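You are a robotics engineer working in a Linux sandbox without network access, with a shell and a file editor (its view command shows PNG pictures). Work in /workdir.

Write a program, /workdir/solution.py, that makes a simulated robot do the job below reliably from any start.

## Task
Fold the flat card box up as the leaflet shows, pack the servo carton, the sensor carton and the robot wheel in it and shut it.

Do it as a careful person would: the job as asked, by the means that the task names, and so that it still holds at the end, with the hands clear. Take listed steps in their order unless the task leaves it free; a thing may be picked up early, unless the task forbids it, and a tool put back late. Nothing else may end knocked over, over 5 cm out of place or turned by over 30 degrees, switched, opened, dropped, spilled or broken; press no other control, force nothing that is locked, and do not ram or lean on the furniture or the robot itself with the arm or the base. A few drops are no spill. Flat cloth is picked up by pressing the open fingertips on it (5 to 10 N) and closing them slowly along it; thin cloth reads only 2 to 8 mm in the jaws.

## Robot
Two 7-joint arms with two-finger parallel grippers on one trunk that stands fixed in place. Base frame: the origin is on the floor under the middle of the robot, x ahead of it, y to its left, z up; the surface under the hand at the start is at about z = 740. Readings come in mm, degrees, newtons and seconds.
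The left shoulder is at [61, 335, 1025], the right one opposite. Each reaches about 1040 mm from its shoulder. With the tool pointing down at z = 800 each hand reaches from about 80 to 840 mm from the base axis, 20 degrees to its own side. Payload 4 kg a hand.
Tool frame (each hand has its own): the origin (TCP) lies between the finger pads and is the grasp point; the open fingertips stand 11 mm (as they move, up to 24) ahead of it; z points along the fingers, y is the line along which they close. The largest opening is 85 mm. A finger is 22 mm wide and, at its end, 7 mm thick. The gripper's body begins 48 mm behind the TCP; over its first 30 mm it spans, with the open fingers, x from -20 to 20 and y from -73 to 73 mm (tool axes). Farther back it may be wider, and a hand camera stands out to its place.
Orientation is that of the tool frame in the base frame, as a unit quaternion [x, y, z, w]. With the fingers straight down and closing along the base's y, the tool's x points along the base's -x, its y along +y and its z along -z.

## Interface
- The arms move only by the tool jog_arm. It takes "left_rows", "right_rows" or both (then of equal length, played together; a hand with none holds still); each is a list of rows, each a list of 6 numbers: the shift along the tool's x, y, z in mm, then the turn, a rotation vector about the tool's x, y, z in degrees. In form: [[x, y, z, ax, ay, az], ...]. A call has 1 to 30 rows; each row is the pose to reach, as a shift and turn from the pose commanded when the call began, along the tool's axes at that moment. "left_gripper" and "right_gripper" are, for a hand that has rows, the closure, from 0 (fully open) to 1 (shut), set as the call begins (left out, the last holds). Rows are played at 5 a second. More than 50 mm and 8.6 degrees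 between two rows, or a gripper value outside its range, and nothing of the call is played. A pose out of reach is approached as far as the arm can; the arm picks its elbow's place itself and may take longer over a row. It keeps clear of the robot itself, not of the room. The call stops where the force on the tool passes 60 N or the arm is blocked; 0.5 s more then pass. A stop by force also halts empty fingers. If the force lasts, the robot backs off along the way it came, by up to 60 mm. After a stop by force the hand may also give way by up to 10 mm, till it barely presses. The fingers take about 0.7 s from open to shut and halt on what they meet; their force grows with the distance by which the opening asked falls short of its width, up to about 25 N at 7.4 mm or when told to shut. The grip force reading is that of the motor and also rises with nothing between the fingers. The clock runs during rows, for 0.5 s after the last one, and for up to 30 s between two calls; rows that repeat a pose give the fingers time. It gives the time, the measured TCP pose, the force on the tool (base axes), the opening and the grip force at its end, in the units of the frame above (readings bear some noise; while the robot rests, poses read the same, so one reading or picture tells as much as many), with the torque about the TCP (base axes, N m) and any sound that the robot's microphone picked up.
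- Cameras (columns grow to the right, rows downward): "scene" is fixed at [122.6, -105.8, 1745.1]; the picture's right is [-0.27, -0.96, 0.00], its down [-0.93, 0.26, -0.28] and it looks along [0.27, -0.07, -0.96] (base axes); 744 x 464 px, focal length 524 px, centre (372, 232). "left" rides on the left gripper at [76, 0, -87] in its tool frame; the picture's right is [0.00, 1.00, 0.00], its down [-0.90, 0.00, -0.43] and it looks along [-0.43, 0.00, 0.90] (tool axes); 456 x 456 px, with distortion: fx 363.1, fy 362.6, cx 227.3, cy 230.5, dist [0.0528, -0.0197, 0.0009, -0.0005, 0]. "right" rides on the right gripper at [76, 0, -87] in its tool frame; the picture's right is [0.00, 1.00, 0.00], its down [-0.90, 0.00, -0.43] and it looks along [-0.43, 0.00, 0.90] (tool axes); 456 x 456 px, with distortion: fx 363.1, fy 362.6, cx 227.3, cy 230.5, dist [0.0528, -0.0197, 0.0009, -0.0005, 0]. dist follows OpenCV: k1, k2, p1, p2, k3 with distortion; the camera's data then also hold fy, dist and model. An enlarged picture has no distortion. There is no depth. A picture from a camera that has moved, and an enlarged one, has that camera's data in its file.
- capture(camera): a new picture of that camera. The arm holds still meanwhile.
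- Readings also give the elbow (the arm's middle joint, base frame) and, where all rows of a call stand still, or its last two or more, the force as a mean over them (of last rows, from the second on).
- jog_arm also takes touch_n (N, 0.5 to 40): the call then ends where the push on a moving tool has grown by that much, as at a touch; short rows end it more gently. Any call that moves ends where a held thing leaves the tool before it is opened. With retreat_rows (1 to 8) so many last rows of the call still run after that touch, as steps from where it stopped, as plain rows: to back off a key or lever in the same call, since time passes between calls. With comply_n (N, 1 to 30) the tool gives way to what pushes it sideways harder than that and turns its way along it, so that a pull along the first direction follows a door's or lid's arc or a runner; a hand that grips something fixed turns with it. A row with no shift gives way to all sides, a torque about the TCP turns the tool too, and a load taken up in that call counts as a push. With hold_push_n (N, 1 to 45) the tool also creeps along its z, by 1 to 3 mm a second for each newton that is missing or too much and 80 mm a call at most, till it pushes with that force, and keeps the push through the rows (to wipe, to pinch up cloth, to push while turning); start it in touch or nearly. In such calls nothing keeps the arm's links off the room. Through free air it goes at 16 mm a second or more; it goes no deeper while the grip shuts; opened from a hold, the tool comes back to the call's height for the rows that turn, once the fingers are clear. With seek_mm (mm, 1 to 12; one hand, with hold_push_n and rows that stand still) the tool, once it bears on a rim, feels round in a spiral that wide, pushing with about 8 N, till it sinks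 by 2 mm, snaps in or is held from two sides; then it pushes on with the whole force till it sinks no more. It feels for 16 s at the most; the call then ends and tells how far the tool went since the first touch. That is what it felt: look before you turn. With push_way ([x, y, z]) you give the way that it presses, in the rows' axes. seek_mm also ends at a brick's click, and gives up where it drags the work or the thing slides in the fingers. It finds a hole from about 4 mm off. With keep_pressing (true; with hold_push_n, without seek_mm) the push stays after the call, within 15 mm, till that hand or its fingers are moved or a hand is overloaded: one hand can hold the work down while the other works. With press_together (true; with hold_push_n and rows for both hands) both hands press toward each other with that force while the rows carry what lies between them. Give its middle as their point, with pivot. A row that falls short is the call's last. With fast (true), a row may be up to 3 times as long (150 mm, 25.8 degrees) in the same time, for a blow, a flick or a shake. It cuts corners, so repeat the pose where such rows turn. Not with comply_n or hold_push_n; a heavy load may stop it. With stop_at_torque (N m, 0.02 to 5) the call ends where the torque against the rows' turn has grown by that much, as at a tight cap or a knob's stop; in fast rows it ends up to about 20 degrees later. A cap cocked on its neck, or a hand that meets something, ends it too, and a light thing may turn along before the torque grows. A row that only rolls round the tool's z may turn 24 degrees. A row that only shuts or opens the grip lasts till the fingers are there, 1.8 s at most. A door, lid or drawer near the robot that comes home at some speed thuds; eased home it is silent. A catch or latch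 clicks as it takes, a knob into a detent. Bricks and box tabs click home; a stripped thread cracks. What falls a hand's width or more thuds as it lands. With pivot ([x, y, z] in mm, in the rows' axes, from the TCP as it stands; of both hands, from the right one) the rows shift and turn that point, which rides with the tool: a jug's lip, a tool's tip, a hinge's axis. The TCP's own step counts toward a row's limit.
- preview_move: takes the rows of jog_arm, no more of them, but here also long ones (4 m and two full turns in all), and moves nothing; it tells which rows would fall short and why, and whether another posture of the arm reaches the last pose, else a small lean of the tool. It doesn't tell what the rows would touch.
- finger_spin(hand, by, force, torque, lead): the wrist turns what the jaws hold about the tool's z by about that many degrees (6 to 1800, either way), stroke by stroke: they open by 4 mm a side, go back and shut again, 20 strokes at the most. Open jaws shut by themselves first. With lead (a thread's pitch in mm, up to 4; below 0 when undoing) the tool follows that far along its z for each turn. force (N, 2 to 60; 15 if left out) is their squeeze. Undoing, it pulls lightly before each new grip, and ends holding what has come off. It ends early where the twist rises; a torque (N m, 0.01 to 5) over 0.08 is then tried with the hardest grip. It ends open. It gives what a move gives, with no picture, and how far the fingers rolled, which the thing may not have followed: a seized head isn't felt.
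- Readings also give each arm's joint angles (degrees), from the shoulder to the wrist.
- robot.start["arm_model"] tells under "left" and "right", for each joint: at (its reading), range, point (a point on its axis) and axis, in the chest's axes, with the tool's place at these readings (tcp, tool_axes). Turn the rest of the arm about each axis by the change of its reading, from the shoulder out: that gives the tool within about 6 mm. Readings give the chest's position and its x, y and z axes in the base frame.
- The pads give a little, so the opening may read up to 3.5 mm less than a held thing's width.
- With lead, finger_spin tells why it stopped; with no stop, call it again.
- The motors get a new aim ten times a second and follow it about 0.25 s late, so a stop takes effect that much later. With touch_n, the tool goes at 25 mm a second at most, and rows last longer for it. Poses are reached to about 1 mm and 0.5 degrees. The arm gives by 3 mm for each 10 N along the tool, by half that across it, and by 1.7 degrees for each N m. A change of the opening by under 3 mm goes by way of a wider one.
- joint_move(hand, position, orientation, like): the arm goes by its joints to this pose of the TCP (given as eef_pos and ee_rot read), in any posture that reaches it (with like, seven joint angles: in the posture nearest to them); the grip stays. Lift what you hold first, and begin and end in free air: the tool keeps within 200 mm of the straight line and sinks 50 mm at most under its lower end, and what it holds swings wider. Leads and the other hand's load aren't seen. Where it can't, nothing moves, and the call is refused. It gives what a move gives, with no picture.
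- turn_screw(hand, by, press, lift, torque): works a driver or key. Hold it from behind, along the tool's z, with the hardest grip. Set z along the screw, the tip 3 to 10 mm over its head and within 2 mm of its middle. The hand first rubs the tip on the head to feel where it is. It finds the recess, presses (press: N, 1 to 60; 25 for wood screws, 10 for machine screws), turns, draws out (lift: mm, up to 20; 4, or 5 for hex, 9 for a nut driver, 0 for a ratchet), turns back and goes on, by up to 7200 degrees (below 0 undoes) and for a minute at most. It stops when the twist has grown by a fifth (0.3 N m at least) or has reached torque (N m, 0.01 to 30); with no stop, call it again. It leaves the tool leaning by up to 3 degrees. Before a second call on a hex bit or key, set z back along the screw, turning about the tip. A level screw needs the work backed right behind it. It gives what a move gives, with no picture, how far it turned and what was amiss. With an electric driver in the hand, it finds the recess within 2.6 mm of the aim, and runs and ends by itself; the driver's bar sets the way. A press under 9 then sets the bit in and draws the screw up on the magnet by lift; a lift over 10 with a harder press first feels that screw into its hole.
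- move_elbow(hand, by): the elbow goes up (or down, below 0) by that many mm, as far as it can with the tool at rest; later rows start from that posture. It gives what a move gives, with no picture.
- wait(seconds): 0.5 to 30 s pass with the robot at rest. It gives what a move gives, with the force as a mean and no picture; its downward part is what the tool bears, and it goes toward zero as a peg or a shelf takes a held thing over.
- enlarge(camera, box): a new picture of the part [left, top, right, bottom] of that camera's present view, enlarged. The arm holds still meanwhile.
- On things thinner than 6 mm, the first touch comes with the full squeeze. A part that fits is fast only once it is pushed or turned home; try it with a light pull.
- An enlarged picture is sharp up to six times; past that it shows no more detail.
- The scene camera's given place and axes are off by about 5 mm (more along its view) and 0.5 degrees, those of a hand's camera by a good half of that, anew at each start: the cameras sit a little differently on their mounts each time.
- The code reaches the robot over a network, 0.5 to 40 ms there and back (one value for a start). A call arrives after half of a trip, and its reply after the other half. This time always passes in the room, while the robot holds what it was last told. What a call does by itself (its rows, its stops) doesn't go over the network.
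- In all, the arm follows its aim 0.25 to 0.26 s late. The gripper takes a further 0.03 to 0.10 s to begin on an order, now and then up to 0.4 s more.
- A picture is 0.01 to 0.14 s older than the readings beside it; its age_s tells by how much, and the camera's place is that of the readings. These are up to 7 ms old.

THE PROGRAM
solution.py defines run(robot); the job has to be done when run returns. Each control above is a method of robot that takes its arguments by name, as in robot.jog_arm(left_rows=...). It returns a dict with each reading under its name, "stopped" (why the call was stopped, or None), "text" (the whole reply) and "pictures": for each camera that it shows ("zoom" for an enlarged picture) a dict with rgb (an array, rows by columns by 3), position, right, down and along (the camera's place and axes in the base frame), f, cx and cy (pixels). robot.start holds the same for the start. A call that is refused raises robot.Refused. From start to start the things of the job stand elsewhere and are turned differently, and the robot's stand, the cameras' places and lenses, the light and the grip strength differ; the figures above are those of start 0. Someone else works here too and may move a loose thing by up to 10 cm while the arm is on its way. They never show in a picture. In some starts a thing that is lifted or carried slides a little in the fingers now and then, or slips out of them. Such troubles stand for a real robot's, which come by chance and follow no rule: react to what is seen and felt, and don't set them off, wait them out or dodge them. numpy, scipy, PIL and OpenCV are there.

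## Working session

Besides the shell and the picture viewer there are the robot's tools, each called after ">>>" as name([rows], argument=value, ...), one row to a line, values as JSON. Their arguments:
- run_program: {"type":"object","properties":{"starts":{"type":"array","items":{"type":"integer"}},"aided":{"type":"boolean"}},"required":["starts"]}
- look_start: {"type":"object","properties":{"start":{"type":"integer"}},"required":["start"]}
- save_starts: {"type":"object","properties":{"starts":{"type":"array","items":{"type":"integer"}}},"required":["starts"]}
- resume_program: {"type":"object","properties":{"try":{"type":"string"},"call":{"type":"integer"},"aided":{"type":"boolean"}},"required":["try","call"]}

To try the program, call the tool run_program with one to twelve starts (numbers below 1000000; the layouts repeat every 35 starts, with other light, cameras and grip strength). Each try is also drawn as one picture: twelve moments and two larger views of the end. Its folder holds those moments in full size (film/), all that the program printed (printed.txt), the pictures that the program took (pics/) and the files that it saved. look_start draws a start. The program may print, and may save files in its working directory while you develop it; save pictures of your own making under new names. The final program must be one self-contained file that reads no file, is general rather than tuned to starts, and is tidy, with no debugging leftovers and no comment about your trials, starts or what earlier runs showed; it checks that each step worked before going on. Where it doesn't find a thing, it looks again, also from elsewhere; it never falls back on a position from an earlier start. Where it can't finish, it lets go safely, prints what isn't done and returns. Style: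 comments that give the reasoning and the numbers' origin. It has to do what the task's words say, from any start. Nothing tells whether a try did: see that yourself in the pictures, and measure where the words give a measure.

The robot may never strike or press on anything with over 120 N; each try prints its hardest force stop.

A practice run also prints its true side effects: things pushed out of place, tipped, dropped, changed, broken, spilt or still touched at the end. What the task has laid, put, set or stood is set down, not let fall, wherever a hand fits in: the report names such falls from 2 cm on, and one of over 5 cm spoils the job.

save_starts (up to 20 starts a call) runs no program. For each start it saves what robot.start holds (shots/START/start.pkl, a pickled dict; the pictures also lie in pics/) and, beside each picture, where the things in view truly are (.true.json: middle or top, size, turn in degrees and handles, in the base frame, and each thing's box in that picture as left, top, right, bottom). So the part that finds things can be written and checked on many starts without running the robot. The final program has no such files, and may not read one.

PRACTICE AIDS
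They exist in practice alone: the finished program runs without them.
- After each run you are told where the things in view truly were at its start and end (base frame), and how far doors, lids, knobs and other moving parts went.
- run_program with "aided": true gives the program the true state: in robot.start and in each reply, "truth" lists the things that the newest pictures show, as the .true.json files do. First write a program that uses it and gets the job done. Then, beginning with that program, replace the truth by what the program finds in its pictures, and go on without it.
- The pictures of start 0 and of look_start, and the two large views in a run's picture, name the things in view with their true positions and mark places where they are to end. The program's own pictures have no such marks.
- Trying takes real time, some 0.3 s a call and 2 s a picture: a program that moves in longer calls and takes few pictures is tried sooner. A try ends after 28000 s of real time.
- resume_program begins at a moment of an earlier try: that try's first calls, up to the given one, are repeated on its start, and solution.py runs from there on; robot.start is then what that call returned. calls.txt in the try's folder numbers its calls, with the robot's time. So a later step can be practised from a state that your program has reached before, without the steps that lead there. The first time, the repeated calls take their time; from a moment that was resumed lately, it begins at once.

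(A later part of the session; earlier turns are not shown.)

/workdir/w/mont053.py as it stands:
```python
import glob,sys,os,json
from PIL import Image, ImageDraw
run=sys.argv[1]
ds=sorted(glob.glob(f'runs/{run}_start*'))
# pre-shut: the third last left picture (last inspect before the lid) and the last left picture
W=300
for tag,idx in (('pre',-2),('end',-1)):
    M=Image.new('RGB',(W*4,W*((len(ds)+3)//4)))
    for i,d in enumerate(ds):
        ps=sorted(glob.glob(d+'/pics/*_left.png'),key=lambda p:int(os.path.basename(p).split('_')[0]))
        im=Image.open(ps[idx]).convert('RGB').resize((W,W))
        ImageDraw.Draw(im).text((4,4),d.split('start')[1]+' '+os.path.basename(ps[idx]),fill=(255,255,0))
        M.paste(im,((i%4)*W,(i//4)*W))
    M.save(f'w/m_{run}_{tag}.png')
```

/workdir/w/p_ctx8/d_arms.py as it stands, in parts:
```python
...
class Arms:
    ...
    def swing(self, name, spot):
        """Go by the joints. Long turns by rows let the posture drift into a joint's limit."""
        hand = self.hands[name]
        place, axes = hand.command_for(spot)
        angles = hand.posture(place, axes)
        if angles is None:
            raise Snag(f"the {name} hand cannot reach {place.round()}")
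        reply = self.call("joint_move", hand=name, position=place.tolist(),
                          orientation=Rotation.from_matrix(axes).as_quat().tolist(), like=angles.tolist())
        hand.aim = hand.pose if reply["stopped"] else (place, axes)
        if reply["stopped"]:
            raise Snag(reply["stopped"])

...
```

>>> run_program(starts=[7016,7018,7020,7024,7026,7028,7029,7030,7032,7033,7034,7040])

```text
start 7016: the program ran to its end; ended at 842 s after 428 calls; force stops 0; side effects: none; picture: runs/059_start7016/film.png
truly, at the start (base frame, mm): flat card box middle [387.0, -158.0, 741.0], turned -172.0 degrees; servo carton middle [288.0, 90.0, 752.0], turned -58.0 degrees; flat card box inside top [387.0, -160.0, 743.0], turned -172.0 degrees; sensor carton middle [409.0, 116.0, 750.0], turned -63.0 degrees; robot wheel middle [581.0, -8.0, 750.0], turned -166.0 degrees; flat card box left back ear middle [518.0, -249.0, 741.0], turned to 0.0 degrees (shut 90.0, open 0.0); flat card box back wall middle [401.0, -265.0, 741.0], turned to -0.0 degrees (shut 90.0, open 0.0); box leaflet middle [700.0, -286.0, 873.0], turned -92.0 degrees; flat card box left lid wing middle [522.0, -356.0, 741.0], turned to 0.0 degrees (shut 90.0, open 0.0); flat card box lid middle [415.0, -367.0, 741.0], turned to 0.0 degrees (shut 90.0, open 0.0); flat card box left side middle [504.0, -142.0, 741.0], turned to 0.0 degrees (shut 90.0, open 0.0); flat card box inner wall middle [365.0, 8.0, 741.0], turned to -0.0 degrees (shut 90.0, open 0.0); flat card box wall top middle [369.0, -21.0, 741.0], turned to -0.0 degrees (shut 90.0, open 0.0); flat card box right back ear middle [284.0, -280.0, 741.0], turned to 0.0 degrees (shut 90.0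, open 0.0); flat card box left front ear middle [490.0, -36.0, 741.0], turned to -0.0 degrees (shut 90.0, open 0.0); flat card box right lid wing middle [309.0, -385.0, 741.0], turned to 0.0 degrees (shut 90.0, open 0.0)
truly, at the end (base frame, mm): flat card box middle [386.0, -15.0, 741.0], turned -180.0 degrees; flat card box wall top middle [386.0, 63.0, 794.0], turned to 91.2 degrees (shut 90.0, open 0.0); flat card box lid flap middle [386.0, 55.0, 772.0], turned to 87.4 degrees (shut 90.0, open 0.0); flat card box lid middle [386.0, -22.0, 794.0], turned to 92.3 degrees (shut 90.0, open 0.0); flat card box front wall middle [386.0, 67.0, 768.0], turned to 89.5 degrees (shut 90.0, open 0.0); flat card box inner wall middle [386.0, 60.0, 768.0], turned to 88.0 degrees (shut 90.0, open 0.0); flat card box right lid wing middle [301.0, -19.0, 774.0], turned to 95.6 degrees (shut 90.0, open 0.0); flat card box left lid wing middle [471.0, -18.0, 774.0], turned to 96.7 degrees (shut 90.0, open 0.0); flat card box right side middle [295.0, -16.0, 768.0], turned to 90.5 degrees (shut 90.0, open 0.0); flat card box left side middle [478.0, -15.0, 768.0], turned to 89.5 degrees (shut 90.0, open 0.0); flat card box back wall middle [387.0, -98.0, 768.0], turned to 87.6 degrees (shut 90.0, open 0.0); box leaflet middle [700.0, -286.0, 873.0], turned -92.0 degrees
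truly, parts that move: flat card box left back ear turns from 90 (shut) to 0 (open) degrees: 0 at the start, -67.4 to 164.9 on the way, 89.5 at the end; flat card box back wall turns from 90 (shut) to 0 (open) degrees: -0 at the start, -1.1 to 91.3 on the way, 87.6 at the end; flat card box left lid wing turns from 90 (shut) to 0 (open) degrees: 0 at the start, 0 to 167.2 on the way, 96.7 at the end; flat card box lid turns from 90 (shut) to 0 (open) degrees: 0 at the start, -0.4 to 92.3 on the way, 92.3 at the end; flat card box left side turns from 90 (shut) to 0 (open) degrees: 0 at the start, 0 to 157.7 on the way, 89.5 at the end; flat card box inner wall turns from 90 (shut) to 0 (open) degrees: -0 at the start, -0 to 109.8 on the way, 88 at the end; flat card box wall top turns from 90 (shut) to 0 (open) degrees: -0 at the start, -0.3 to 98.3 on the way, 91.2 at the end; flat card box right back ear turns from 90 (shut) to 0 (open) degrees: 0 at the start, -71.3 to 166.3 on the way, 89.5 at the end
The box is folded, packed and shut.

start 7018: the program ran to its end; ended at 836 s after 441 calls; force stops 0; side effects: none; picture: runs/059_start7018/film.png
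truly, at the start (base frame, mm): flat card box middle [410.0, -134.0, 741.0], turned 160.0 degrees; servo carton middle [530.0, 214.0, 752.0], turned 101.0 degrees; flat card box inside top [410.0, -136.0, 743.0], turned 160.0 degrees; sensor carton middle [571.0, 119.0, 750.0], turned 69.0 degrees; robot wheel middle [398.0, 185.0, 750.0], turned -99.0 degrees; flat card box left side middle [521.0, -176.0, 741.0], turned to 0.0 degrees (shut 90.0, open 0.0); box leaflet middle [732.0, -207.0, 873.0], turned -100.0 degrees; flat card box left front ear middle [559.0, -75.0, 741.0], turned to -0.0 degrees (shut 90.0, open 0.0); flat card box left back ear middle [483.0, -276.0, 741.0], turned to 0.0 degrees (shut 90.0, open 0.0); flat card box front wall middle [448.0, -33.0, 741.0], turned to -0.0 degrees (shut 90.0, open 0.0); flat card box wall top middle [459.0, -5.0, 741.0], turned to -0.0 degrees (shut 90.0, open 0.0); flat card box back wall middle [373.0, -236.0, 741.0], turned to -0.0 degrees (shut 90.0, open 0.0); flat card box inner wall middle [469.0, 23.0, 741.0], turned to -0.0 degrees (shut 90.0, open 0.0); flat card box right side middle [300.0, -93.0, 741.0], turned to 0.0 degrees (shut 90.0, open 0.0); flat card box left lid wing middle [436.0, -373.0, 741.0], turned to 0.0 degrees (shut 90.0, open 0.0); flat card box right front ear middle [337.0, 8.0, 741.0], turned to -0.0 degrees (shut 90.0, open 0.0)
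truly, at the end (base frame, mm): flat card box middle [413.0, 15.0, 741.0], turned 179.0 degrees; flat card box wall top middle [414.0, 93.0, 795.0], turned to 88.1 degrees (shut 90.0, open 0.0); flat card box front wall middle [414.0, 96.0, 768.0], turned to 89.5 degrees (shut 90.0, open 0.0); flat card box inner wall middle [414.0, 89.0, 769.0], turned to 91.1 degrees (shut 90.0, open 0.0); flat card box lid middle [413.0, 9.0, 791.0], turned to 92.7 degrees (shut 90.0, open 0.0); flat card box lid flap middle [414.0, 86.0, 766.0], turned to 87.4 degrees (shut 90.0, open 0.0); flat card box right lid wing middle [328.0, 13.0, 771.0], turned to 96.0 degrees (shut 90.0, open 0.0); flat card box left lid wing middle [498.0, 11.0, 771.0], turned to 95.7 degrees (shut 90.0, open 0.0); flat card box right side middle [322.0, 16.0, 768.0], turned to 90.8 degrees (shut 90.0, open 0.0); flat card box left side middle [505.0, 13.0, 768.0], turned to 89.5 degrees (shut 90.0, open 0.0); flat card box back wall middle [412.0, -67.0, 768.0], turned to 89.8 degrees (shut 90.0, open 0.0); box leaflet middle [732.0, -207.0, 873.0], turned -100.0 degrees
truly, parts that move: flat card box left side turns from 90 (shut) to 0 (open) degrees: 0 at the start, 0 to 156 on the way, 89.5 at the end; flat card box left front ear turns from 90 (shut) to 0 (open) degrees: -0 at the start, -62.1 to 159.9 on the way, 89.6 at the end; flat card box left back ear turns from 90 (shut) to 0 (open) degrees: 0 at the start, -62 to 164.9 on the way, 89.6 at the end; flat card box front wall turns from 90 (shut) to 0 (open) degrees: -0 at the start, -0.1 to 90.5 on the way, 89.5 at the end; flat card box wall top turns from 90 (shut) to 0 (open) degrees: -0 at the start, -0.2 to 98.2 on the way, 88.1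 at the end; flat card box back wall turns from 90 (shut) to 0 (open) degrees: -0 at the start, -1.1 to 91.2 on the way, 89.8 at the end; flat card box inner wall turns from 90 (shut) to 0 (open) degrees: -0 at the start, -0 to 108.8 on the way, 91.1 at the end; flat card box right side turns from 90 (shut) to 0 (open) degrees: 0 at the start, 0 to 159.1 on the way, 90.8 at the end
Trying to place the blank: the fingers met something beside the servo carton.
The box is folded, packed and shut.

start 7020: the program ran to its end; ended at 869 s after 441 calls; force stops 0; side effects: none; picture: runs/059_start7020/film.png
truly, at the start (base frame, mm): flat card box middle [443.0, -344.0, 742.0], turned -175.0 degrees; servo carton middle [529.0, 71.0, 752.0], turned -19.0 degrees; flat card box inside top [444.0, -345.0, 743.0], turned -175.0 degrees; sensor carton middle [361.0, 85.0, 750.0], turned 120.0 degrees; robot wheel middle [423.0, -4.0, 750.0], turned 89.0 degrees; flat card box left side middle [561.0, -334.0, 742.0], turned to -0.0 degrees (shut 90.0, open 0.0); flat card box left back ear middle [570.0, -441.0, 742.0], turned to -0.0 degrees (shut 90.0, open 0.0); flat card box back wall middle [453.0, -452.0, 742.0], turned to -0.1 degrees (shut 90.0, open 0.0); flat card box left front ear middle [552.0, -226.0, 742.0], turned to -0.0 degrees (shut 90.0, open 0.0); flat card box front wall middle [434.0, -236.0, 742.0], turned to 0.0 degrees (shut 90.0, open 0.0); flat card box wall top middle [432.0, -206.0, 742.0], turned to -0.0 degrees (shut 90.0, open 0.0); box leaflet middle [768.0, -292.0, 873.0], turned -85.0 degrees; flat card box right side middle [326.0, -354.0, 742.0], turned to -0.0 degrees (shut 90.0, open 0.0); flat card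 box inner wall middle [429.0, -177.0, 742.0], turned to 0.0 degrees (shut 90.0, open 0.0); flat card box left lid wing middle [569.0, -548.0, 741.0], turned to -0.0 degrees (shut 90.0, open 0.0); flat card box lid middle [461.0, -554.0, 741.0], turned to 0.1 degrees (shut 90.0, open 0.0)
truly, at the end (base frame, mm): flat card box wall top middle [409.0, 86.0, 795.0], turned to 87.6 degrees (shut 90.0, open 0.0); flat card box front wall middle [409.0, 89.0, 768.0], turned to 89.5 degrees (shut 90.0, open 0.0); flat card box inner wall middle [409.0, 82.0, 769.0], turned to 91.6 degrees (shut 90.0, open 0.0); flat card box lid flap middle [409.0, 77.0, 769.0], turned to 86.3 degrees (shut 90.0, open 0.0); flat card box lid middle [409.0, 0.0, 793.0], turned to 93.6 degrees (shut 90.0, open 0.0); flat card box right lid wing middle [324.0, 3.0, 772.0], turned to 96.3 degrees (shut 90.0, open 0.0); flat card box left lid wing middle [494.0, 3.0, 772.0], turned to 96.7 degrees (shut 90.0, open 0.0); flat card box right side middle [318.0, 7.0, 768.0], turned to 90.8 degrees (shut 90.0, open 0.0); flat card box left side middle [501.0, 7.0, 768.0], turned to 89.8 degrees (shut 90.0, open 0.0); flat card box back wall middle [409.0, -75.0, 768.0], turned to 87.8 degrees (shut 90.0, open 0.0); box leaflet middle [768.0, -292.0, 873.0], turned -85.0 degrees
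truly, parts that move: flat card box left side turns from 90 (shut) to 0 (open) degrees: -0 at the start, -0 to 157.9 on the way, 89.8 at the end; flat card box left back ear turns from 90 (shut) to 0 (open) degrees: -0 at the start, -68.2 to 168.9 on the way, 90.1 at the end; flat card box back wall turns from 90 (shut) to 0 (open) degrees: -0.1 at the start, -1 to 91.2 on the way, 87.8 at the end; flat card box left front ear turns from 90 (shut) to 0 (open) degrees: -0 at the start, -68.2 to 164.5 on the way, 89.6 at the end; flat card box front wall turns from 90 (shut) to 0 (open) degrees: 0 at the start, -0.1 to 90.5 on the way, 89.5 at the end; flat card box wall top turns from 90 (shut) to 0 (open) degrees: -0 at the start, -0.1 to 98.3 on the way, 87.6 at the end; flat card box right side turns from 90 (shut) to 0 (open) degrees: -0 at the start, -0 to 158.9 on the way, 90.8 at the end; flat card box inner wall turns from 90 (shut) to 0 (open) degrees: 0 at the start, 0 to 109.6 on the way, 91.6 at the end
The box is folded, packed and shut.

start 7024: the program ran to its end; ended at 829 s after 442 calls; force stops 0; side effects: none; picture: runs/059_start7024/film.png
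truly, at the start (base frame, mm): flat card box middle [413.0, -130.0, 742.0], turned 155.0 degrees; servo carton middle [309.0, 172.0, 752.0], turned -179.0 degrees; flat card box inside top [413.0, -132.0, 743.0], turned 155.0 degrees; sensor carton middle [555.0, 106.0, 750.0], turned -121.0 degrees; robot wheel middle [447.0, 136.0, 750.0], turned 61.0 degrees; flat card box left side middle [521.0, -179.0, 742.0], turned to -0.0 degrees (shut 90.0, open 0.0); flat card box left back ear middle [476.0, -277.0, 742.0], turned to -0.0 degrees (shut 90.0, open 0.0); flat card box inner wall middle [483.0, 22.0, 742.0], turned to 0.0 degrees (shut 90.0, open 0.0); flat card box left front ear middle [565.0, -81.0, 742.0], turned to -0.0 degrees (shut 90.0, open 0.0); flat card box back wall middle [368.0, -229.0, 742.0], turned to -0.1 degrees (shut 90.0, open 0.0); box leaflet middle [755.0, -167.0, 873.0], turned -93.0 degrees; flat card box wall top middle [471.0, -5.0, 742.0], turned to -0.0 degrees (shut 90.0, open 0.0); flat card box front wall middle [458.0, -32.0, 742.0], turned to 0.0 degrees (shut 90.0, open 0.0); flat card box left lid wing middle [422.0, -370.0, 741.0], turned to -0.0 degrees (shut 90.0, open 0.0); flat card box right front ear middle [351.0, 17.0, 742.0], turned to -0.0 degrees (shut 90.0, open 0.0); flat card box lid middle [326.0, -322.0, 741.0], turned to 0.1 degrees (shut 90.0, open 0.0)
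truly, at the end (base frame, mm): flat card box middle [414.0, 9.0, 741.0], turned 179.0 degrees; flat card box wall top middle [416.0, 87.0, 795.0], turned to 90.3 degrees (shut 90.0, open 0.0); flat card box front wall middle [416.0, 90.0, 768.0], turned to 89.5 degrees (shut 90.0, open 0.0); flat card box inner wall middle [416.0, 83.0, 768.0], turned to 88.9 degrees (shut 90.0, open 0.0); flat card box lid middle [414.0, 3.0, 791.0], turned to 93.0 degrees (shut 90.0, open 0.0); flat card box lid flap middle [416.0, 79.0, 766.0], turned to 87.0 degrees (shut 90.0, open 0.0); flat card box right lid wing middle [329.0, 8.0, 771.0], turned to 95.8 degrees (shut 90.0, open 0.0); flat card box left lid wing middle [498.0, 3.0, 771.0], turned to 96.4 degrees (shut 90.0, open 0.0); flat card box right side middle [323.0, 11.0, 768.0], turned to 90.7 degrees (shut 90.0, open 0.0); flat card box left side middle [505.0, 6.0, 768.0], turned to 89.5 degrees (shut 90.0, open 0.0); flat card box back wall middle [412.0, -73.0, 768.0], turned to 89.2 degrees (shut 90.0, open 0.0); box leaflet middle [755.0, -167.0, 873.0], turned -93.0 degrees
truly, parts that move: flat card box left side turns from 90 (shut) to 0 (open) degrees: -0 at the start, -0 to 157.8 on the way, 89.5 at the end; flat card box left back ear turns from 90 (shut) to 0 (open) degrees: -0 at the start, -68 to 163.4 on the way, 89.6 at the end; flat card box inner wall turns from 90 (shut) to 0 (open) degrees: 0 at the start, 0 to 109.3 on the way, 88.9 at the end; flat card box left front ear turns from 90 (shut) to 0 (open) degrees: -0 at the start, -68.1 to 162.3 on the way, 89.6 at the end; flat card box back wall turns from 90 (shut) to 0 (open) degrees: -0.1 at the start, -0.9 to 91.2 on the way, 89.2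 at the end; flat card box wall top turns from 90 (shut) to 0 (open) degrees: -0 at the start, -0.2 to 98.4 on the way, 90.3 at the end; flat card box front wall turns from 90 (shut) to 0 (open) degrees: 0 at the start, -0.1 to 90.5 on the way, 89.5 at the end; flat card box left lid wing turns from 90 (shut) to 0 (open) degrees: -0 at the start, -0 to 167 on the way, 96.4 at the end
Trying to place the blank: the fingers missed the servo carton.
The box is folded, packed and shut.

start 7026: the program ran to its end; ended at 855 s after 431 calls; force stops 0; side effects: none; picture: runs/059_start7026/film.png
truly, at the start (base frame, mm): flat card box middle [466.0, -268.0, 742.0], turned 155.0 degrees; servo carton middle [404.0, 68.0, 752.0], turned -91.0 degrees; flat card box inside top [466.0, -270.0, 743.0], turned 155.0 degrees; sensor carton middle [518.0, -12.0, 750.0], turned 44.0 degrees; robot wheel middle [622.0, 53.0, 750.0], turned -72.0 degrees; flat card box left back ear middle [528.0, -415.0, 742.0], turned to -0.0 degrees (shut 90.0, open 0.0); flat card box back wall middle [421.0, -367.0, 742.0], turned to -0.1 degrees (shut 90.0, open 0.0); flat card box right front ear middle [404.0, -121.0, 742.0], turned to -0.0 degrees (shut 90.0, open 0.0); flat card box left lid wing middle [474.0, -508.0, 741.0], turned to -0.0 degrees (shut 90.0, open 0.0); flat card box left side middle [573.0, -318.0, 742.0], turned to -0.0 degrees (shut 90.0, open 0.0); flat card box lid middle [378.0, -460.0, 741.0], turned to 0.1 degrees (shut 90.0, open 0.0); flat card box inner wall middle [537.0, -116.0, 742.0], turned to 0.0 degrees (shut 90.0, open 0.0); flat card box wall top middle [524.0, -143.0, 742.0], turned to -0.0 degrees (shut 90.0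, open 0.0); flat card box front wall middle [512.0, -170.0, 742.0], turned to 0.0 degrees (shut 90.0, open 0.0); flat card box right side middle [359.0, -219.0, 742.0], turned to -0.0 degrees (shut 90.0, open 0.0); flat card box lid flap middle [336.0, -549.0, 741.0], turned to -0.0 degrees (shut 90.0, open 0.0)
truly, at the end (base frame, mm): flat card box wall top middle [410.0, 86.0, 795.0], turned to 89.1 degrees (shut 90.0, open 0.0); flat card box front wall middle [410.0, 89.0, 768.0], turned to 89.5 degrees (shut 90.0, open 0.0); flat card box inner wall middle [410.0, 82.0, 769.0], turned to 90.1 degrees (shut 90.0, open 0.0); flat card box lid middle [410.0, 2.0, 791.0], turned to 93.1 degrees (shut 90.0, open 0.0); flat card box lid flap middle [410.0, 78.0, 766.0], turned to 87.0 degrees (shut 90.0, open 0.0); flat card box left lid wing middle [495.0, 4.0, 771.0], turned to 96.2 degrees (shut 90.0, open 0.0); flat card box right lid wing middle [325.0, 4.0, 771.0], turned to 96.3 degrees (shut 90.0, open 0.0); flat card box left side middle [502.0, 7.0, 768.0], turned to 89.5 degrees (shut 90.0, open 0.0); flat card box right side middle [319.0, 7.0, 768.0], turned to 90.7 degrees (shut 90.0, open 0.0); flat card box back wall middle [410.0, -75.0, 768.0], turned to 89.4 degrees (shut 90.0, open 0.0); box leaflet middle [767.0, -240.0, 873.0], turned -92.0 degrees
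truly, parts that move: flat card box left back ear turns from 90 (shut) to 0 (open) degrees: -0 at the start, -64 to 163.7 on the way, 89.6 at the end; flat card box back wall turns from 90 (shut) to 0 (open) degrees: -0.1 at the start, -0.8 to 91.3 on the way, 89.4 at the end; flat card box right front ear turns from 90 (shut) to 0 (open) degrees: -0 at the start, -74 to 163.6 on the way, 89.6 at the end; flat card box left lid wing turns from 90 (shut) to 0 (open) degrees: -0 at the start, -0.1 to 166.5 on the way, 96.2 at the end; flat card box left side turns from 90 (shut) to 0 (open) degrees: -0 at the start, -0 to 156.7 on the way, 89.5 at the end; flat card box lid turns from 90 (shut) to 0 (open) degrees: 0.1 at the start, -0.4 to 93.1 on the way, 93.1 at the end; flat card box inner wall turns from 90 (shut) to 0 (open) degrees: 0 at the start, 0 to 109.4 on the way, 90.1 at the end; flat card box wall top turns from 90 (shut) to 0 (open) degrees: -0 at the start, -0 to 98.2 on the way, 89.1 at the end
Trying to pack the parts: the fingers missed the sensor carton.
The box is folded, packed and shut.

start 7028: the program ran to its end; ended at 844 s after 429 calls; force stops 0; side effects: none; picture: runs/059_start7028/film.png
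truly, at the start (base frame, mm): flat card box middle [574.0, -144.0, 742.0], turned 170.0 degrees; servo carton middle [452.0, 110.0, 752.0], turned 155.0 degrees; flat card box inside top [573.0, -146.0, 743.0], turned 170.0 degrees; sensor carton middle [359.0, -47.0, 750.0], turned -47.0 degrees; robot wheel middle [591.0, 160.0, 750.0], turned 54.0 degrees; flat card box right back ear middle [438.0, -229.0, 742.0], turned to -0.0 degrees (shut 90.0, open 0.0); flat card box inner wall middle [603.0, 21.0, 742.0], turned to 0.0 degrees (shut 90.0, open 0.0); flat card box back wall middle [555.0, -251.0, 742.0], turned to -0.1 degrees (shut 90.0, open 0.0); flat card box right lid wing middle [430.0, -337.0, 741.0], turned to -0.0 degrees (shut 90.0, open 0.0); flat card box lid middle [536.0, -352.0, 741.0], turned to 0.1 degrees (shut 90.0, open 0.0); flat card box wall top middle [598.0, -8.0, 742.0], turned to -0.0 degrees (shut 90.0, open 0.0); flat card box right side middle [457.0, -123.0, 742.0], turned to -0.0 degrees (shut 90.0, open 0.0); flat card box right front ear middle [477.0, -18.0, 742.0], turned to -0.0 degrees (shut 90.0, open 0.0); flat card box front wall middle [593.0, -38.0, 742.0], turned to 0.0 degrees (shut 90.0, open 0.0); flat card box lid flap middle [519.0, -449.0, 741.0], turned to -0.0 degrees (shut 90.0, open 0.0); flat card box left back ear middle [671.0, -271.0, 742.0], turned to -0.0 degrees (shut 90.0, open 0.0)
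truly, at the end (base frame, mm): flat card box wall top middle [403.0, 87.0, 795.0], turned to 90.4 degrees (shut 90.0, open 0.0); flat card box front wall middle [403.0, 90.0, 768.0], turned to 89.5 degrees (shut 90.0, open 0.0); flat card box inner wall middle [403.0, 83.0, 768.0], turned to 88.8 degrees (shut 90.0, open 0.0); flat card box lid middle [402.0, 3.0, 791.0], turned to 92.9 degrees (shut 90.0, open 0.0); flat card box lid flap middle [403.0, 79.0, 766.0], turned to 87.2 degrees (shut 90.0, open 0.0); flat card box right lid wing middle [317.0, 7.0, 771.0], turned to 96.6 degrees (shut 90.0, open 0.0); flat card box left lid wing middle [486.0, 4.0, 771.0], turned to 96.2 degrees (shut 90.0, open 0.0); flat card box right side middle [311.0, 10.0, 768.0], turned to 90.6 degrees (shut 90.0, open 0.0); flat card box left side middle [493.0, 7.0, 768.0], turned to 89.5 degrees (shut 90.0, open 0.0); flat card box back wall middle [400.0, -73.0, 768.0], turned to 89.5 degrees (shut 90.0, open 0.0)
truly, parts that move: flat card box right back ear turns from 90 (shut) to 0 (open) degrees: -0 at the start, -72.7 to 165.5 on the way, 90 at the end; flat card box inner wall turns from 90 (shut) to 0 (open) degrees: 0 at the start, 0 to 109 on the way, 88.8 at the end; flat card box back wall turns from 90 (shut) to 0 (open) degrees: -0.1 at the start, -1 to 91.2 on the way, 89.5 at the end; flat card box right lid wing turns from 90 (shut) to 0 (open) degrees: -0 at the start, -0 to 167.8 on the way, 96.6 at the end; flat card box lid turns from 90 (shut) to 0 (open) degrees: 0.1 at the start, -0.4 to 92.9 on the way, 92.9 at the end; flat card box wall top turns from 90 (shut) to 0 (open) degrees: -0 at the start, -0.2 to 98.3 on the way, 90.4 at the end; flat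 card box right side turns from 90 (shut) to 0 (open) degrees: -0 at the start, -0.1 to 159.3 on the way, 90.6 at the end; flat card box right front ear turns from 90 (shut) to 0 (open) degrees: -0 at the start, -72.7 to 164 on the way, 89.6 at the end
The box is folded, packed and shut.

start 7029: the program ran to its end; ended at 788 s after 399 calls; force stops 0; side effects: none; picture: runs/059_start7029/film.png
truly, at the start (base frame, mm): flat card box middle [409.0, -100.0, 742.0], turned -161.0 degrees; servo carton middle [605.0, 240.0, 752.0], turned 20.0 degrees; flat card box inside top [409.0, -101.0, 743.0], turned -161.0 degrees; sensor carton middle [465.0, 240.0, 750.0], turned -114.0 degrees; robot wheel middle [542.0, 115.0, 750.0], turned 25.0 degrees; box leaflet middle [724.0, -170.0, 873.0], turned -90.0 degrees; flat card box left back ear middle [555.0, -162.0, 742.0], turned to -0.0 degrees (shut 90.0, open 0.0); flat card box left side middle [520.0, -61.0, 742.0], turned to -0.0 degrees (shut 90.0, open 0.0); flat card box back wall middle [444.0, -202.0, 742.0], turned to -0.1 degrees (shut 90.0, open 0.0); flat card box left lid wing middle [581.0, -267.0, 741.0], turned to -0.0 degrees (shut 90.0, open 0.0); flat card box left front ear middle [484.0, 41.0, 742.0], turned to -0.0 degrees (shut 90.0, open 0.0); flat card box lid middle [478.0, -299.0, 741.0], turned to 0.1 degrees (shut 90.0, open 0.0); flat card box front wall middle [373.0, 2.0, 742.0], turned to 0.0 degrees (shut 90.0, open 0.0); flat card box wall top middle [363.0, 31.0, 742.0], turned to -0.0 degrees (shut 90.0, open 0.0); flat card box right back ear middle [333.0, -240.0, 742.0], turned to -0.0 degrees (shut 90.0, open 0.0); flat card box right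 side middle [297.0, -139.0, 742.0], turned to -0.0 degrees (shut 90.0, open 0.0)
truly, at the end (base frame, mm): flat card box wall top middle [344.0, 90.0, 794.0], turned to 93.4 degrees (shut 90.0, open 0.0); flat card box front wall middle [344.0, 93.0, 768.0], turned to 89.5 degrees (shut 90.0, open 0.0); flat card box inner wall middle [344.0, 86.0, 768.0], turned to 85.8 degrees (shut 90.0, open 0.0); flat card box lid middle [344.0, 5.0, 791.0], turned to 94.7 degrees (shut 90.0, open 0.0); flat card box lid flap middle [344.0, 82.0, 766.0], turned to 85.1 degrees (shut 90.0, open 0.0); flat card box right lid wing middle [259.0, 7.0, 771.0], turned to 95.2 degrees (shut 90.0, open 0.0); flat card box left lid wing middle [429.0, 7.0, 771.0], turned to 95.3 degrees (shut 90.0, open 0.0); flat card box right side middle [253.0, 11.0, 768.0], turned to 90.6 degrees (shut 90.0, open 0.0); flat card box left side middle [436.0, 12.0, 768.0], turned to 89.7 degrees (shut 90.0, open 0.0); flat card box back wall middle [344.0, -71.0, 768.0], turned to 87.8 degrees (shut 90.0, open 0.0); box leaflet middle [724.0, -170.0, 873.0], turned -90.0 degrees
truly, parts that move: flat card box left back ear turns from 90 (shut) to 0 (open) degrees: -0 at the start, -64.8 to 165.5 on the way, 89.5 at the end; flat card box left side turns from 90 (shut) to 0 (open) degrees: -0 at the start, -0 to 156.9 on the way, 89.7 at the end; flat card box back wall turns from 90 (shut) to 0 (open) degrees: -0.1 at the start, -1.1 to 91.1 on the way, 87.8 at the end; flat card box left lid wing turns from 90 (shut) to 0 (open) degrees: -0 at the start, -0 to 164.8 on the way, 95.3 at the end; flat card box left front ear turns from 90 (shut) to 0 (open) degrees: -0 at the start, -64.9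 to 159.9 on the way, 89.6 at the end; flat card box lid turns from 90 (shut) to 0 (open) degrees: 0.1 at the start, -0.5 to 94.7 on the way, 94.7 at the end; flat card box front wall turns from 90 (shut) to 0 (open) degrees: 0 at the start, -0.1 to 90.5 on the way, 89.5 at the end; flat card box wall top turns from 90 (shut) to 0 (open) degrees: -0 at the start, -0.2 to 98.2 on the way, 93.4 at the end
The box is folded, packed and shut.

start 7030: the program ran to its end; ended at 855 s after 446 calls; force stops 0; side effects: none; picture: runs/059_start7030/film.png
truly, at the start (base frame, mm): flat card box middle [449.0, -192.0, 742.0], turned 171.0 degrees; servo carton middle [314.0, 69.0, 752.0], turned 168.0 degrees; flat card box inside top [449.0, -194.0, 743.0], turned 171.0 degrees; sensor carton middle [422.0, 186.0, 750.0], turned 73.0 degrees; robot wheel middle [528.0, 65.0, 750.0], turned -153.0 degrees; flat card box right side middle [332.0, -174.0, 742.0], turned to -0.0 degrees (shut 90.0, open 0.0); flat card box back wall middle [432.0, -299.0, 742.0], turned to -0.1 degrees (shut 90.0, open 0.0); flat card box right back ear middle [316.0, -280.0, 742.0], turned to -0.0 degrees (shut 90.0, open 0.0); flat card box inner wall middle [475.0, -27.0, 742.0], turned to 0.0 degrees (shut 90.0, open 0.0); flat card box front wall middle [466.0, -85.0, 742.0], turned to 0.0 degrees (shut 90.0, open 0.0); flat card box right front ear middle [349.0, -68.0, 742.0], turned to -0.0 degrees (shut 90.0, open 0.0); flat card box left side middle [566.0, -211.0, 742.0], turned to -0.0 degrees (shut 90.0, open 0.0); flat card box wall top middle [471.0, -56.0, 742.0], turned to -0.0 degrees (shut 90.0, open 0.0); flat card box left back ear middle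 [549.0, -317.0, 742.0], turned to -0.0 degrees (shut 90.0, open 0.0); flat card box left front ear middle [583.0, -105.0, 742.0], turned to -0.0 degrees (shut 90.0, open 0.0); flat card box lid middle [416.0, -401.0, 741.0], turned to 0.1 degrees (shut 90.0, open 0.0)
truly, at the end (base frame, mm): flat card box wall top middle [411.0, 89.0, 794.0], turned to 92.3 degrees (shut 90.0, open 0.0); flat card box lid flap middle [411.0, 81.0, 772.0], turned to 87.1 degrees (shut 90.0, open 0.0); flat card box front wall middle [411.0, 93.0, 768.0], turned to 89.5 degrees (shut 90.0, open 0.0); flat card box lid middle [411.0, 4.0, 794.0], turned to 92.6 degrees (shut 90.0, open 0.0); flat card box inner wall middle [411.0, 86.0, 768.0], turned to 87.0 degrees (shut 90.0, open 0.0); flat card box left lid wing middle [496.0, 7.0, 774.0], turned to 96.4 degrees (shut 90.0, open 0.0); flat card box right lid wing middle [326.0, 7.0, 774.0], turned to 95.5 degrees (shut 90.0, open 0.0); flat card box left side middle [503.0, 10.0, 768.0], turned to 89.6 degrees (shut 90.0, open 0.0); flat card box right side middle [320.0, 11.0, 768.0], turned to 90.7 degrees (shut 90.0, open 0.0); flat card box back wall middle [411.0, -72.0, 768.0], turned to 87.7 degrees (shut 90.0, open 0.0); box leaflet middle [740.0, -283.0, 873.0], turned -88.0 degrees
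truly, parts that move: flat card box right side turns from 90 (shut) to 0 (open) degrees: -0 at the start, -0 to 158.8 on the way, 90.7 at the end; flat card box back wall turns from 90 (shut) to 0 (open) degrees: -0.1 at the start, -1.1 to 91.3 on the way, 87.7 at the end; flat card box right back ear turns from 90 (shut) to 0 (open) degrees: -0 at the start, -71.1 to 164.8 on the way, 89.5 at the end; flat card box inner wall turns from 90 (shut) to 0 (open) degrees: 0 at the start, 0 to 108.9 on the way, 87 at the end; flat card box front wall turns from 90 (shut) to 0 (open) degrees: 0 at the start, -0.1 to 90.5 on the way, 89.5 at the end; flat card box right front ear turns from 90 (shut) to 0 (open) degrees: -0 at the start, -71.2 to 162.1 on the way, 89.6 at the end; flat card box left side turns from 90 (shut) to 0 (open) degrees: -0 at the start, -0 to 156.6 on the way, 89.6 at the end; flat card box wall top turns from 90 (shut) to 0 (open) degrees: -0 at the start, -0.2 to 98.4 on the way, 92.3 at the end
Trying to pack the parts: the fingers missed the sensor carton.
The box is folded, packed and shut.

start 7032: the program ran to its end; ended at 835 s after 429 calls; force stops 1, the hardest at 60 N; side effects: none; picture: runs/059_start7032/film.png
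truly, at the start (base frame, mm): flat card box middle [464.0, -193.0, 741.0], turned 174.0 degrees; servo carton middle [520.0, 184.0, 752.0], turned 17.0 degrees; flat card box inside top [464.0, -195.0, 743.0], turned 174.0 degrees; sensor carton middle [364.0, 196.0, 750.0], turned -18.0 degrees; robot wheel middle [468.0, 83.0, 750.0], turned -80.0 degrees; flat card box left side middle [582.0, -204.0, 741.0], turned to 0.0 degrees (shut 90.0, open 0.0); flat card box back wall middle [454.0, -301.0, 741.0], turned to -0.0 degrees (shut 90.0, open 0.0); flat card box left back ear middle [571.0, -312.0, 741.0], turned to 0.0 degrees (shut 90.0, open 0.0); flat card box front wall middle [475.0, -85.0, 741.0], turned to -0.0 degrees (shut 90.0, open 0.0); flat card box left front ear middle [592.0, -97.0, 741.0], turned to -0.0 degrees (shut 90.0, open 0.0); flat card box right side middle [347.0, -182.0, 741.0], turned to 0.0 degrees (shut 90.0, open 0.0); flat card box wall top middle [478.0, -56.0, 741.0], turned to -0.0 degrees (shut 90.0, open 0.0); flat card box right back ear middle [337.0, -289.0, 741.0], turned to 0.0 degrees (shut 90.0, open 0.0); flat card box inner wall middle [480.0, -26.0, 741.0], turned to -0.0 degrees (shut 90.0, open 0.0); box leaflet middle [746.0, -85.0, 873.0], turned -94.0 degrees; flat card box lid middle [444.0, -403.0, 741.0], turned to 0.0 degrees (shut 90.0, open 0.0)
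truly, at the end (base frame, mm): flat card box middle [411.0, 9.0, 741.0], turned 180.0 degrees; flat card box wall top middle [412.0, 88.0, 795.0], turned to 88.8 degrees (shut 90.0, open 0.0); flat card box front wall middle [412.0, 91.0, 768.0], turned to 89.5 degrees (shut 90.0, open 0.0); flat card box inner wall middle [412.0, 84.0, 769.0], turned to 90.4 degrees (shut 90.0, open 0.0); flat card box lid middle [411.0, 4.0, 791.0], turned to 92.9 degrees (shut 90.0, open 0.0); flat card box lid flap middle [412.0, 80.0, 766.0], turned to 87.2 degrees (shut 90.0, open 0.0); flat card box right lid wing middle [326.0, 7.0, 771.0], turned to 96.5 degrees (shut 90.0, open 0.0); flat card box left lid wing middle [496.0, 6.0, 771.0], turned to 95.9 degrees (shut 90.0, open 0.0); flat card box right side middle [320.0, 10.0, 768.0], turned to 90.8 degrees (shut 90.0, open 0.0); flat card box left side middle [503.0, 9.0, 768.0], turned to 89.5 degrees (shut 90.0, open 0.0); flat card box back wall middle [411.0, -72.0, 768.0], turned to 89.5 degrees (shut 90.0, open 0.0); box leaflet middle [746.0, -85.0, 873.0], turned -94.0 degrees
truly, parts that move: flat card box left side turns from 90 (shut) to 0 (open) degrees: 0 at the start, 0 to 157.2 on the way, 89.5 at the end; flat card box back wall turns from 90 (shut) to 0 (open) degrees: -0 at the start, -0.9 to 91.2 on the way, 89.5 at the end; flat card box left back ear turns from 90 (shut) to 0 (open) degrees: 0 at the start, -65.7 to 164.5 on the way, 89.6 at the end; flat card box front wall turns from 90 (shut) to 0 (open) degrees: -0 at the start, -0.1 to 90.5 on the way, 89.5 at the end; flat card box left front ear turns from 90 (shut) to 0 (open) degrees: -0 at the start, -65.7 to 162 on the way, 89.6 at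 the end; flat card box right side turns from 90 (shut) to 0 (open) degrees: 0 at the start, 0 to 159.1 on the way, 90.8 at the end; flat card box wall top turns from 90 (shut) to 0 (open) degrees: -0 at the start, -0.2 to 98.5 on the way, 88.8 at the end; flat card box right back ear turns from 90 (shut) to 0 (open) degrees: 0 at the start, -72.2 to 165 on the way, 90 at the end
Trying to place the blank: stopped in row 4 (right hand): the force on the tool passed its limit at 60 N (the readings are from after the stop); the commanded pose is now the measured one.
The box is folded, packed and shut.

start 7033: the program ran to its end; ended at 854 s after 428 calls; force stops 0; side effects: none; picture: runs/059_start7033/film.png
truly, at the start (base frame, mm): flat card box middle [579.0, -106.0, 741.0], turned -122.0 degrees; servo carton middle [349.0, -13.0, 752.0], turned -33.0 degrees; flat card box inside top [580.0, -107.0, 743.0], turned -122.0 degrees; sensor carton middle [517.0, 64.0, 753.0], turned -95.0 degrees; robot wheel middle [620.0, 176.0, 750.0], turned -18.0 degrees; flat card box left front ear middle [549.0, 51.0, 741.0], turned to -0.0 degrees (shut 90.0, open 0.0); flat card box inner wall middle [436.0, -18.0, 741.0], turned to 0.0 degrees (shut 90.0, open 0.0); flat card box wall top middle [461.0, -33.0, 741.0], turned to 0.0 degrees (shut 90.0, open 0.0); flat card box left side middle [641.0, -5.0, 741.0], turned to -0.0 degrees (shut 90.0, open 0.0); flat card box front wall middle [487.0, -49.0, 741.0], turned to -0.0 degrees (shut 90.0, open 0.0); flat card box right front ear middle [425.0, -150.0, 741.0], turned to -0.0 degrees (shut 90.0, open 0.0); flat card box right side middle [517.0, -206.0, 741.0], turned to -0.0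 degrees (shut 90.0, open 0.0); flat card box right back ear middle [608.0, -263.0, 741.0], turned to 0.0 degrees (shut 90.0, open 0.0); flat card box left back ear middle [732.0, -62.0, 741.0], turned to 0.0 degrees (shut 90.0, open 0.0); flat card box back wall middle [671.0, -163.0, 741.0], turned to -0.0 degrees (shut 90.0, open 0.0); box leaflet middle [880.0, 24.0, 873.0], turned -39.0 degrees
truly, at the end (base frame, mm): flat card box wall top middle [440.0, 92.0, 795.0], turned to 85.6 degrees (shut 90.0, open 0.0); flat card box lid flap middle [442.0, 84.0, 770.0], turned to 86.6 degrees (shut 90.0, open 0.0); flat card box inner wall middle [441.0, 88.0, 769.0], turned to 93.6 degrees (shut 90.0, open 0.0); flat card box front wall middle [439.0, 95.0, 768.0], turned to 89.5 degrees (shut 90.0, open 0.0); flat card box lid middle [460.0, 8.0, 793.0], turned to 93.2 degrees (shut 90.0, open 0.0); flat card box right lid wing middle [376.0, -8.0, 773.0], turned to 95.7 degrees (shut 90.0, open 0.0); flat card box left lid wing middle [541.0, 31.0, 773.0], turned to 96.2 degrees (shut 90.0, open 0.0); flat card box right side middle [369.0, -6.0, 768.0], turned to 90.7 degrees (shut 90.0, open 0.0); flat card box left side middle [547.0, 36.0, 768.0], turned to 89.5 degrees (shut 90.0, open 0.0); flat card box back wall middle [477.0, -65.0, 768.0], turned to 87.7 degrees (shut 90.0, open 0.0)
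truly, parts that move: flat card box left front ear turns from 90 (shut) to 0 (open) degrees: -0 at the start, -51.6 to 163.7 on the way, 89.6 at the end; flat card box inner wall turns from 90 (shut) to 0 (open) degrees: 0 at the start, 0 to 109.9 on the way, 93.6 at the end; flat card box wall top turns from 90 (shut) to 0 (open) degrees: 0 at the start, 0 to 98.4 on the way, 85.6 at the end; flat card box left side turns from 90 (shut) to 0 (open) degrees: -0 at the start, -0.1 to 153 on the way, 89.5 at the end; flat card box front wall turns from 90 (shut) to 0 (open) degrees: -0 at the start, -0.1 to 90.5 on the way, 89.5 at the end; flat card box right front ear turns from 90 (shut) to 0 (open) degrees: -0 at the start, -71.6 to 160.4 on the way, 89.6 at the end; flat card box right side turns from 90 (shut) to 0 (open) degrees: -0 at the start, -0.1 to 158.9 on the way, 90.7 at the end; flat card box right back ear turns from 90 (shut) to 0 (open) degrees: 0 at the start, -71.5 to 161.6 on the way, 89.5 at the end
The box is folded, packed and shut.

start 7034: the program ran to its end; ended at 819 s after 426 calls; force stops 0; side effects: none; picture: runs/059_start7034/film.png
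truly, at the start (base frame, mm): flat card box middle [484.0, -118.0, 741.0], turned 172.0 degrees; servo carton middle [387.0, 64.0, 754.0], turned 84.0 degrees; flat card box inside top [484.0, -119.0, 743.0], turned 172.0 degrees; sensor carton middle [622.0, 131.0, 750.0], turned 95.0 degrees; robot wheel middle [596.0, 33.0, 753.0], turned 44.0 degrees; flat card box back wall middle [469.0, -225.0, 741.0], turned to -0.0 degrees (shut 90.0, open 0.0); flat card box left side middle [601.0, -135.0, 741.0], turned to 0.0 degrees (shut 90.0, open 0.0); flat card box left back ear middle [585.0, -241.0, 741.0], turned to 0.0 degrees (shut 90.0, open 0.0); flat card box inner wall middle [509.0, 48.0, 741.0], turned to 0.0 degrees (shut 90.0, open 0.0); flat card box wall top middle [505.0, 19.0, 741.0], turned to 0.0 degrees (shut 90.0, open 0.0); flat card box front wall middle [500.0, -11.0, 741.0], turned to -0.0 degrees (shut 90.0, open 0.0); flat card box right side middle [368.0, -100.0, 741.0], turned to -0.0 degrees (shut 90.0, open 0.0); flat card box left front ear middle [617.0, -29.0, 741.0], turned to 0.0 degrees (shut 90.0, open 0.0); flat card box right back ear middle [352.0, -207.0, 741.0], turned to 0.0 degrees (shut 90.0, open 0.0); flat card box lid middle [454.0, -327.0, 741.0], turned to 0.0 degrees (shut 90.0, open 0.0); flat card box left lid wing middle [559.0, -346.0, 741.0], turned to 0.0 degrees (shut 90.0, open 0.0)
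truly, at the end (base frame, mm): flat card box wall top middle [440.0, 109.0, 795.0], turned to 89.8 degrees (shut 90.0, open 0.0); flat card box lid flap middle [440.0, 101.0, 770.0], turned to 86.7 degrees (shut 90.0, open 0.0); flat card box front wall middle [440.0, 112.0, 768.0], turned to 89.5 degrees (shut 90.0, open 0.0); flat card box lid middle [440.0, 24.0, 793.0], turned to 93.1 degrees (shut 90.0, open 0.0); flat card box inner wall middle [440.0, 105.0, 768.0], turned to 89.5 degrees (shut 90.0, open 0.0); flat card box right lid wing middle [355.0, 27.0, 773.0], turned to 95.7 degrees (shut 90.0, open 0.0); flat card box left lid wing middle [525.0, 26.0, 773.0], turned to 95.7 degrees (shut 90.0, open 0.0); flat card box right side middle [349.0, 31.0, 768.0], turned to 90.7 degrees (shut 90.0, open 0.0); flat card box left side middle [532.0, 30.0, 768.0], turned to 89.5 degrees (shut 90.0, open 0.0); flat card box back wall middle [440.0, -52.0, 768.0], turned to 87.7 degrees (shut 90.0, open 0.0)
truly, parts that move: flat card box back wall turns from 90 (shut) to 0 (open) degrees: -0 at the start, -1 to 91.3 on the way, 87.7 at the end; flat card box left side turns from 90 (shut) to 0 (open) degrees: 0 at the start, 0 to 155.1 on the way, 89.5 at the end; flat card box left back ear turns from 90 (shut) to 0 (open) degrees: 0 at the start, -58.7 to 164.3 on the way, 89.5 at the end; flat card box inner wall turns from 90 (shut) to 0 (open) degrees: 0 at the start, 0 to 109.3 on the way, 89.5 at the end; flat card box wall top turns from 90 (shut) to 0 (open) degrees: 0 at the start, 0 to 98.3 on the way, 89.8 at the end; flat card box front wall turns from 90 (shut) to 0 (open) degrees: -0 at the start, -0.1 to 90.5 on the way, 89.5 at the end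; flat card box right side turns from 90 (shut) to 0 (open) degrees: -0 at the start, -0.4 to 159.1 on the way, 90.7 at the end; flat card box left front ear turns from 90 (shut) to 0 (open) degrees: 0 at the start, -58.7 to 163.2 on the way, 89.6 at the end
The box is folded, packed and shut.

start 7040: the program ran to its end; ended at 949 s after 508 calls; force stops 0; side effects: none; picture: runs/059_start7040/film.png
truly, at the start (base frame, mm): flat card box middle [447.0, -262.0, 742.0], turned -14.0 degrees; servo carton middle [321.0, 111.0, 752.0], turned 34.0 degrees; flat card box inside top [448.0, -261.0, 743.0], turned -14.0 degrees; sensor carton middle [409.0, 95.0, 750.0], turned 11.0 degrees; robot wheel middle [548.0, 188.0, 750.0], turned 25.0 degrees; flat card box lid flap middle [520.0, 39.0, 741.0], turned to -0.0 degrees (shut 90.0, open 0.0); flat card box right side middle [562.0, -290.0, 742.0], turned to -0.0 degrees (shut 90.0, open 0.0); flat card box back wall middle [473.0, -157.0, 742.0], turned to -0.1 degrees (shut 90.0, open 0.0); flat card box front wall middle [422.0, -368.0, 742.0], turned to 0.0 degrees (shut 90.0, open 0.0); flat card box lid middle [497.0, -57.0, 741.0], turned to 0.1 degrees (shut 90.0, open 0.0); flat card box right back ear middle [587.0, -185.0, 742.0], turned to -0.0 degrees (shut 90.0, open 0.0); flat card box right front ear middle [537.0, -395.0, 742.0], turned to -0.0 degrees (shut 90.0, open 0.0); flat card box left side middle [332.0, -235.0, 742.0], turned to -0.0 degrees (shut 90.0, open 0.0); flat card box wall top middle [415.0, -397.0, 742.0], turned to -0.0 degrees (shut 90.0, open 0.0); flat card box left lid wing middle [393.0, -29.0, 741.0], turned to -0.0 degrees (shut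 90.0, open 0.0); flat card box right lid wing middle [602.0, -79.0, 741.0], turned to -0.0 degrees (shut 90.0, open 0.0)
truly, at the end (base frame, mm): flat card box middle [403.0, 12.0, 741.0], turned -179.0 degrees; flat card box wall top middle [402.0, 91.0, 794.0], turned to 91.8 degrees (shut 90.0, open 0.0); flat card box lid flap middle [402.0, 83.0, 772.0], turned to 87.3 degrees (shut 90.0, open 0.0); flat card box lid middle [403.0, 5.0, 794.0], turned to 92.4 degrees (shut 90.0, open 0.0); flat card box front wall middle [402.0, 94.0, 768.0], turned to 89.5 degrees (shut 90.0, open 0.0); flat card box inner wall middle [402.0, 87.0, 768.0], turned to 87.5 degrees (shut 90.0, open 0.0); flat card box right lid wing middle [318.0, 7.0, 774.0], turned to 96.1 degrees (shut 90.0, open 0.0); flat card box left lid wing middle [487.0, 10.0, 774.0], turned to 96.9 degrees (shut 90.0, open 0.0); flat card box right side middle [312.0, 11.0, 768.0], turned to 90.7 degrees (shut 90.0, open 0.0); flat card box left side middle [494.0, 14.0, 768.0], turned to 89.5 degrees (shut 90.0, open 0.0); flat card box back wall middle [404.0, -70.0, 768.0], turned to 87.6 degrees (shut 90.0, open 0.0); box leaflet middle [744.0, -102.0, 873.0], turned -92.0 degrees
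truly, parts that move: flat card box lid flap turns from 90 (shut) to 0 (open) degrees: -0 at the start, -0 to 121.6 on the way, 87.3 at the end; flat card box right side turns from 90 (shut) to 0 (open) degrees: -0 at the start, -0.1 to 159.2 on the way, 90.7 at the end; flat card box back wall turns from 90 (shut) to 0 (open) degrees: -0.1 at the start, -1 to 91.3 on the way, 87.6 at the end; flat card box front wall turns from 90 (shut) to 0 (open) degrees: 0 at the start, -0.1 to 90.5 on the way, 89.5 at the end; flat card box lid turns from 90 (shut) to 0 (open) degrees: 0.1 at the start, -0.5 to 92.4 on the way, 92.4 at the end; flat card box right back ear turns from 90 (shut) to 0 (open) degrees: -0 at the start, -72.5 to 164.7 on the way, 89.5 at the end; flat card box right front ear turns from 90 (shut) to 0 (open) degrees: -0 at the start, -72.6 to 163.1 on the way, 89.6 at the end; flat card box left side turns from 90 (shut) to 0 (open) degrees: -0 at the start, -0.1 to 157 on the way, 89.5 at the end
The box is folded, packed and shut.
```

```bash
cd /workdir; python3 w/mont053.py 059; python3 - <<'E'
from PIL import Image
a=Image.open('w/m_059_pre.png').resize((800,600)); b=Image.open('w/m_059_end.png').resize((800,600))
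M=Image.new('RGB',(1600,600)); M.paste(a,(0,0)); M.paste(b,(800,0)); M.save('w/m_tmp.png')
E
sed -n 1,95p runs/059_start7032/calls.txt | tr '\n' ';' | sed 's/jog_arm/j/g; s/joint_move/JM/g; s/capture/C/g; s/ s / /g'
```

```text
1 3.6 JM;2 4.5 j;3 4.5 C;4 6.6 JM;5 7.5 j;6 7.5 C;7 21.5 JM;8 22.4 j;9 22.4 C;10 36.6 JM;11 37.5 j;12 37.5 C;13 40.7 j;14 54.5 JM;15 55.6 j;16 56.5 j;17 56.5 C;18 57.6 j;19 60.3 j;20 62.2 j;21 68.7 j;22 72.7 j;23 74.4 j;24 75.8 j;25 77.2 j;26 78.5 j;27 78.5 C;28 80.5 j;29 81.2 j;30 85.0 JM;31 86.1 j;32 87.0 j;33 87.0 C;34 88.0 j;35 90.8 j;36 92.5 j;37 95.5 j;38 98.1 j;39 99.5 j;40 100.8 j;41 102.1 j;42 102.1 C;43 103.5 j;44 104.3 j;45 108.5 JM;46 109.6 j;47 110.5 j;48 110.5 C;49 111.7 j;50 114.4 j;51 116.3 j;52 118.6 j;53 121.1 j;54 122.4 j;55 123.9 j;56 125.0 j;57 125.0 C;58 126.2 j;59 128.2 j;60 136.5 JM;61 137.5 JM;62 137.5 C;63 137.5 C;64 139.3 j;65 140.9 j;66 147.4 j;67 148.6 j;68 150.1 j;69 151.3 j;70 152.3 JM;71 153.3 JM;72 153.3 C;73 153.3 C;74 154.7 j;75 155.4 JM;76 156.2 JM;77 156.2 C;78 156.2 C;79 158.2 j;80 159.7 j;81 163.0 j;82 164.5 j;83 166.2 j;84 167.6 j;85 168.4 JM;86 169.2 JM;87 169.2 C;88 169.3 C;89 170.6 j;90 171.4 JM;91 172.4 JM;92 172.4 C;93 172.4 C;94 173.3 j;95 187.5 JM;
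```

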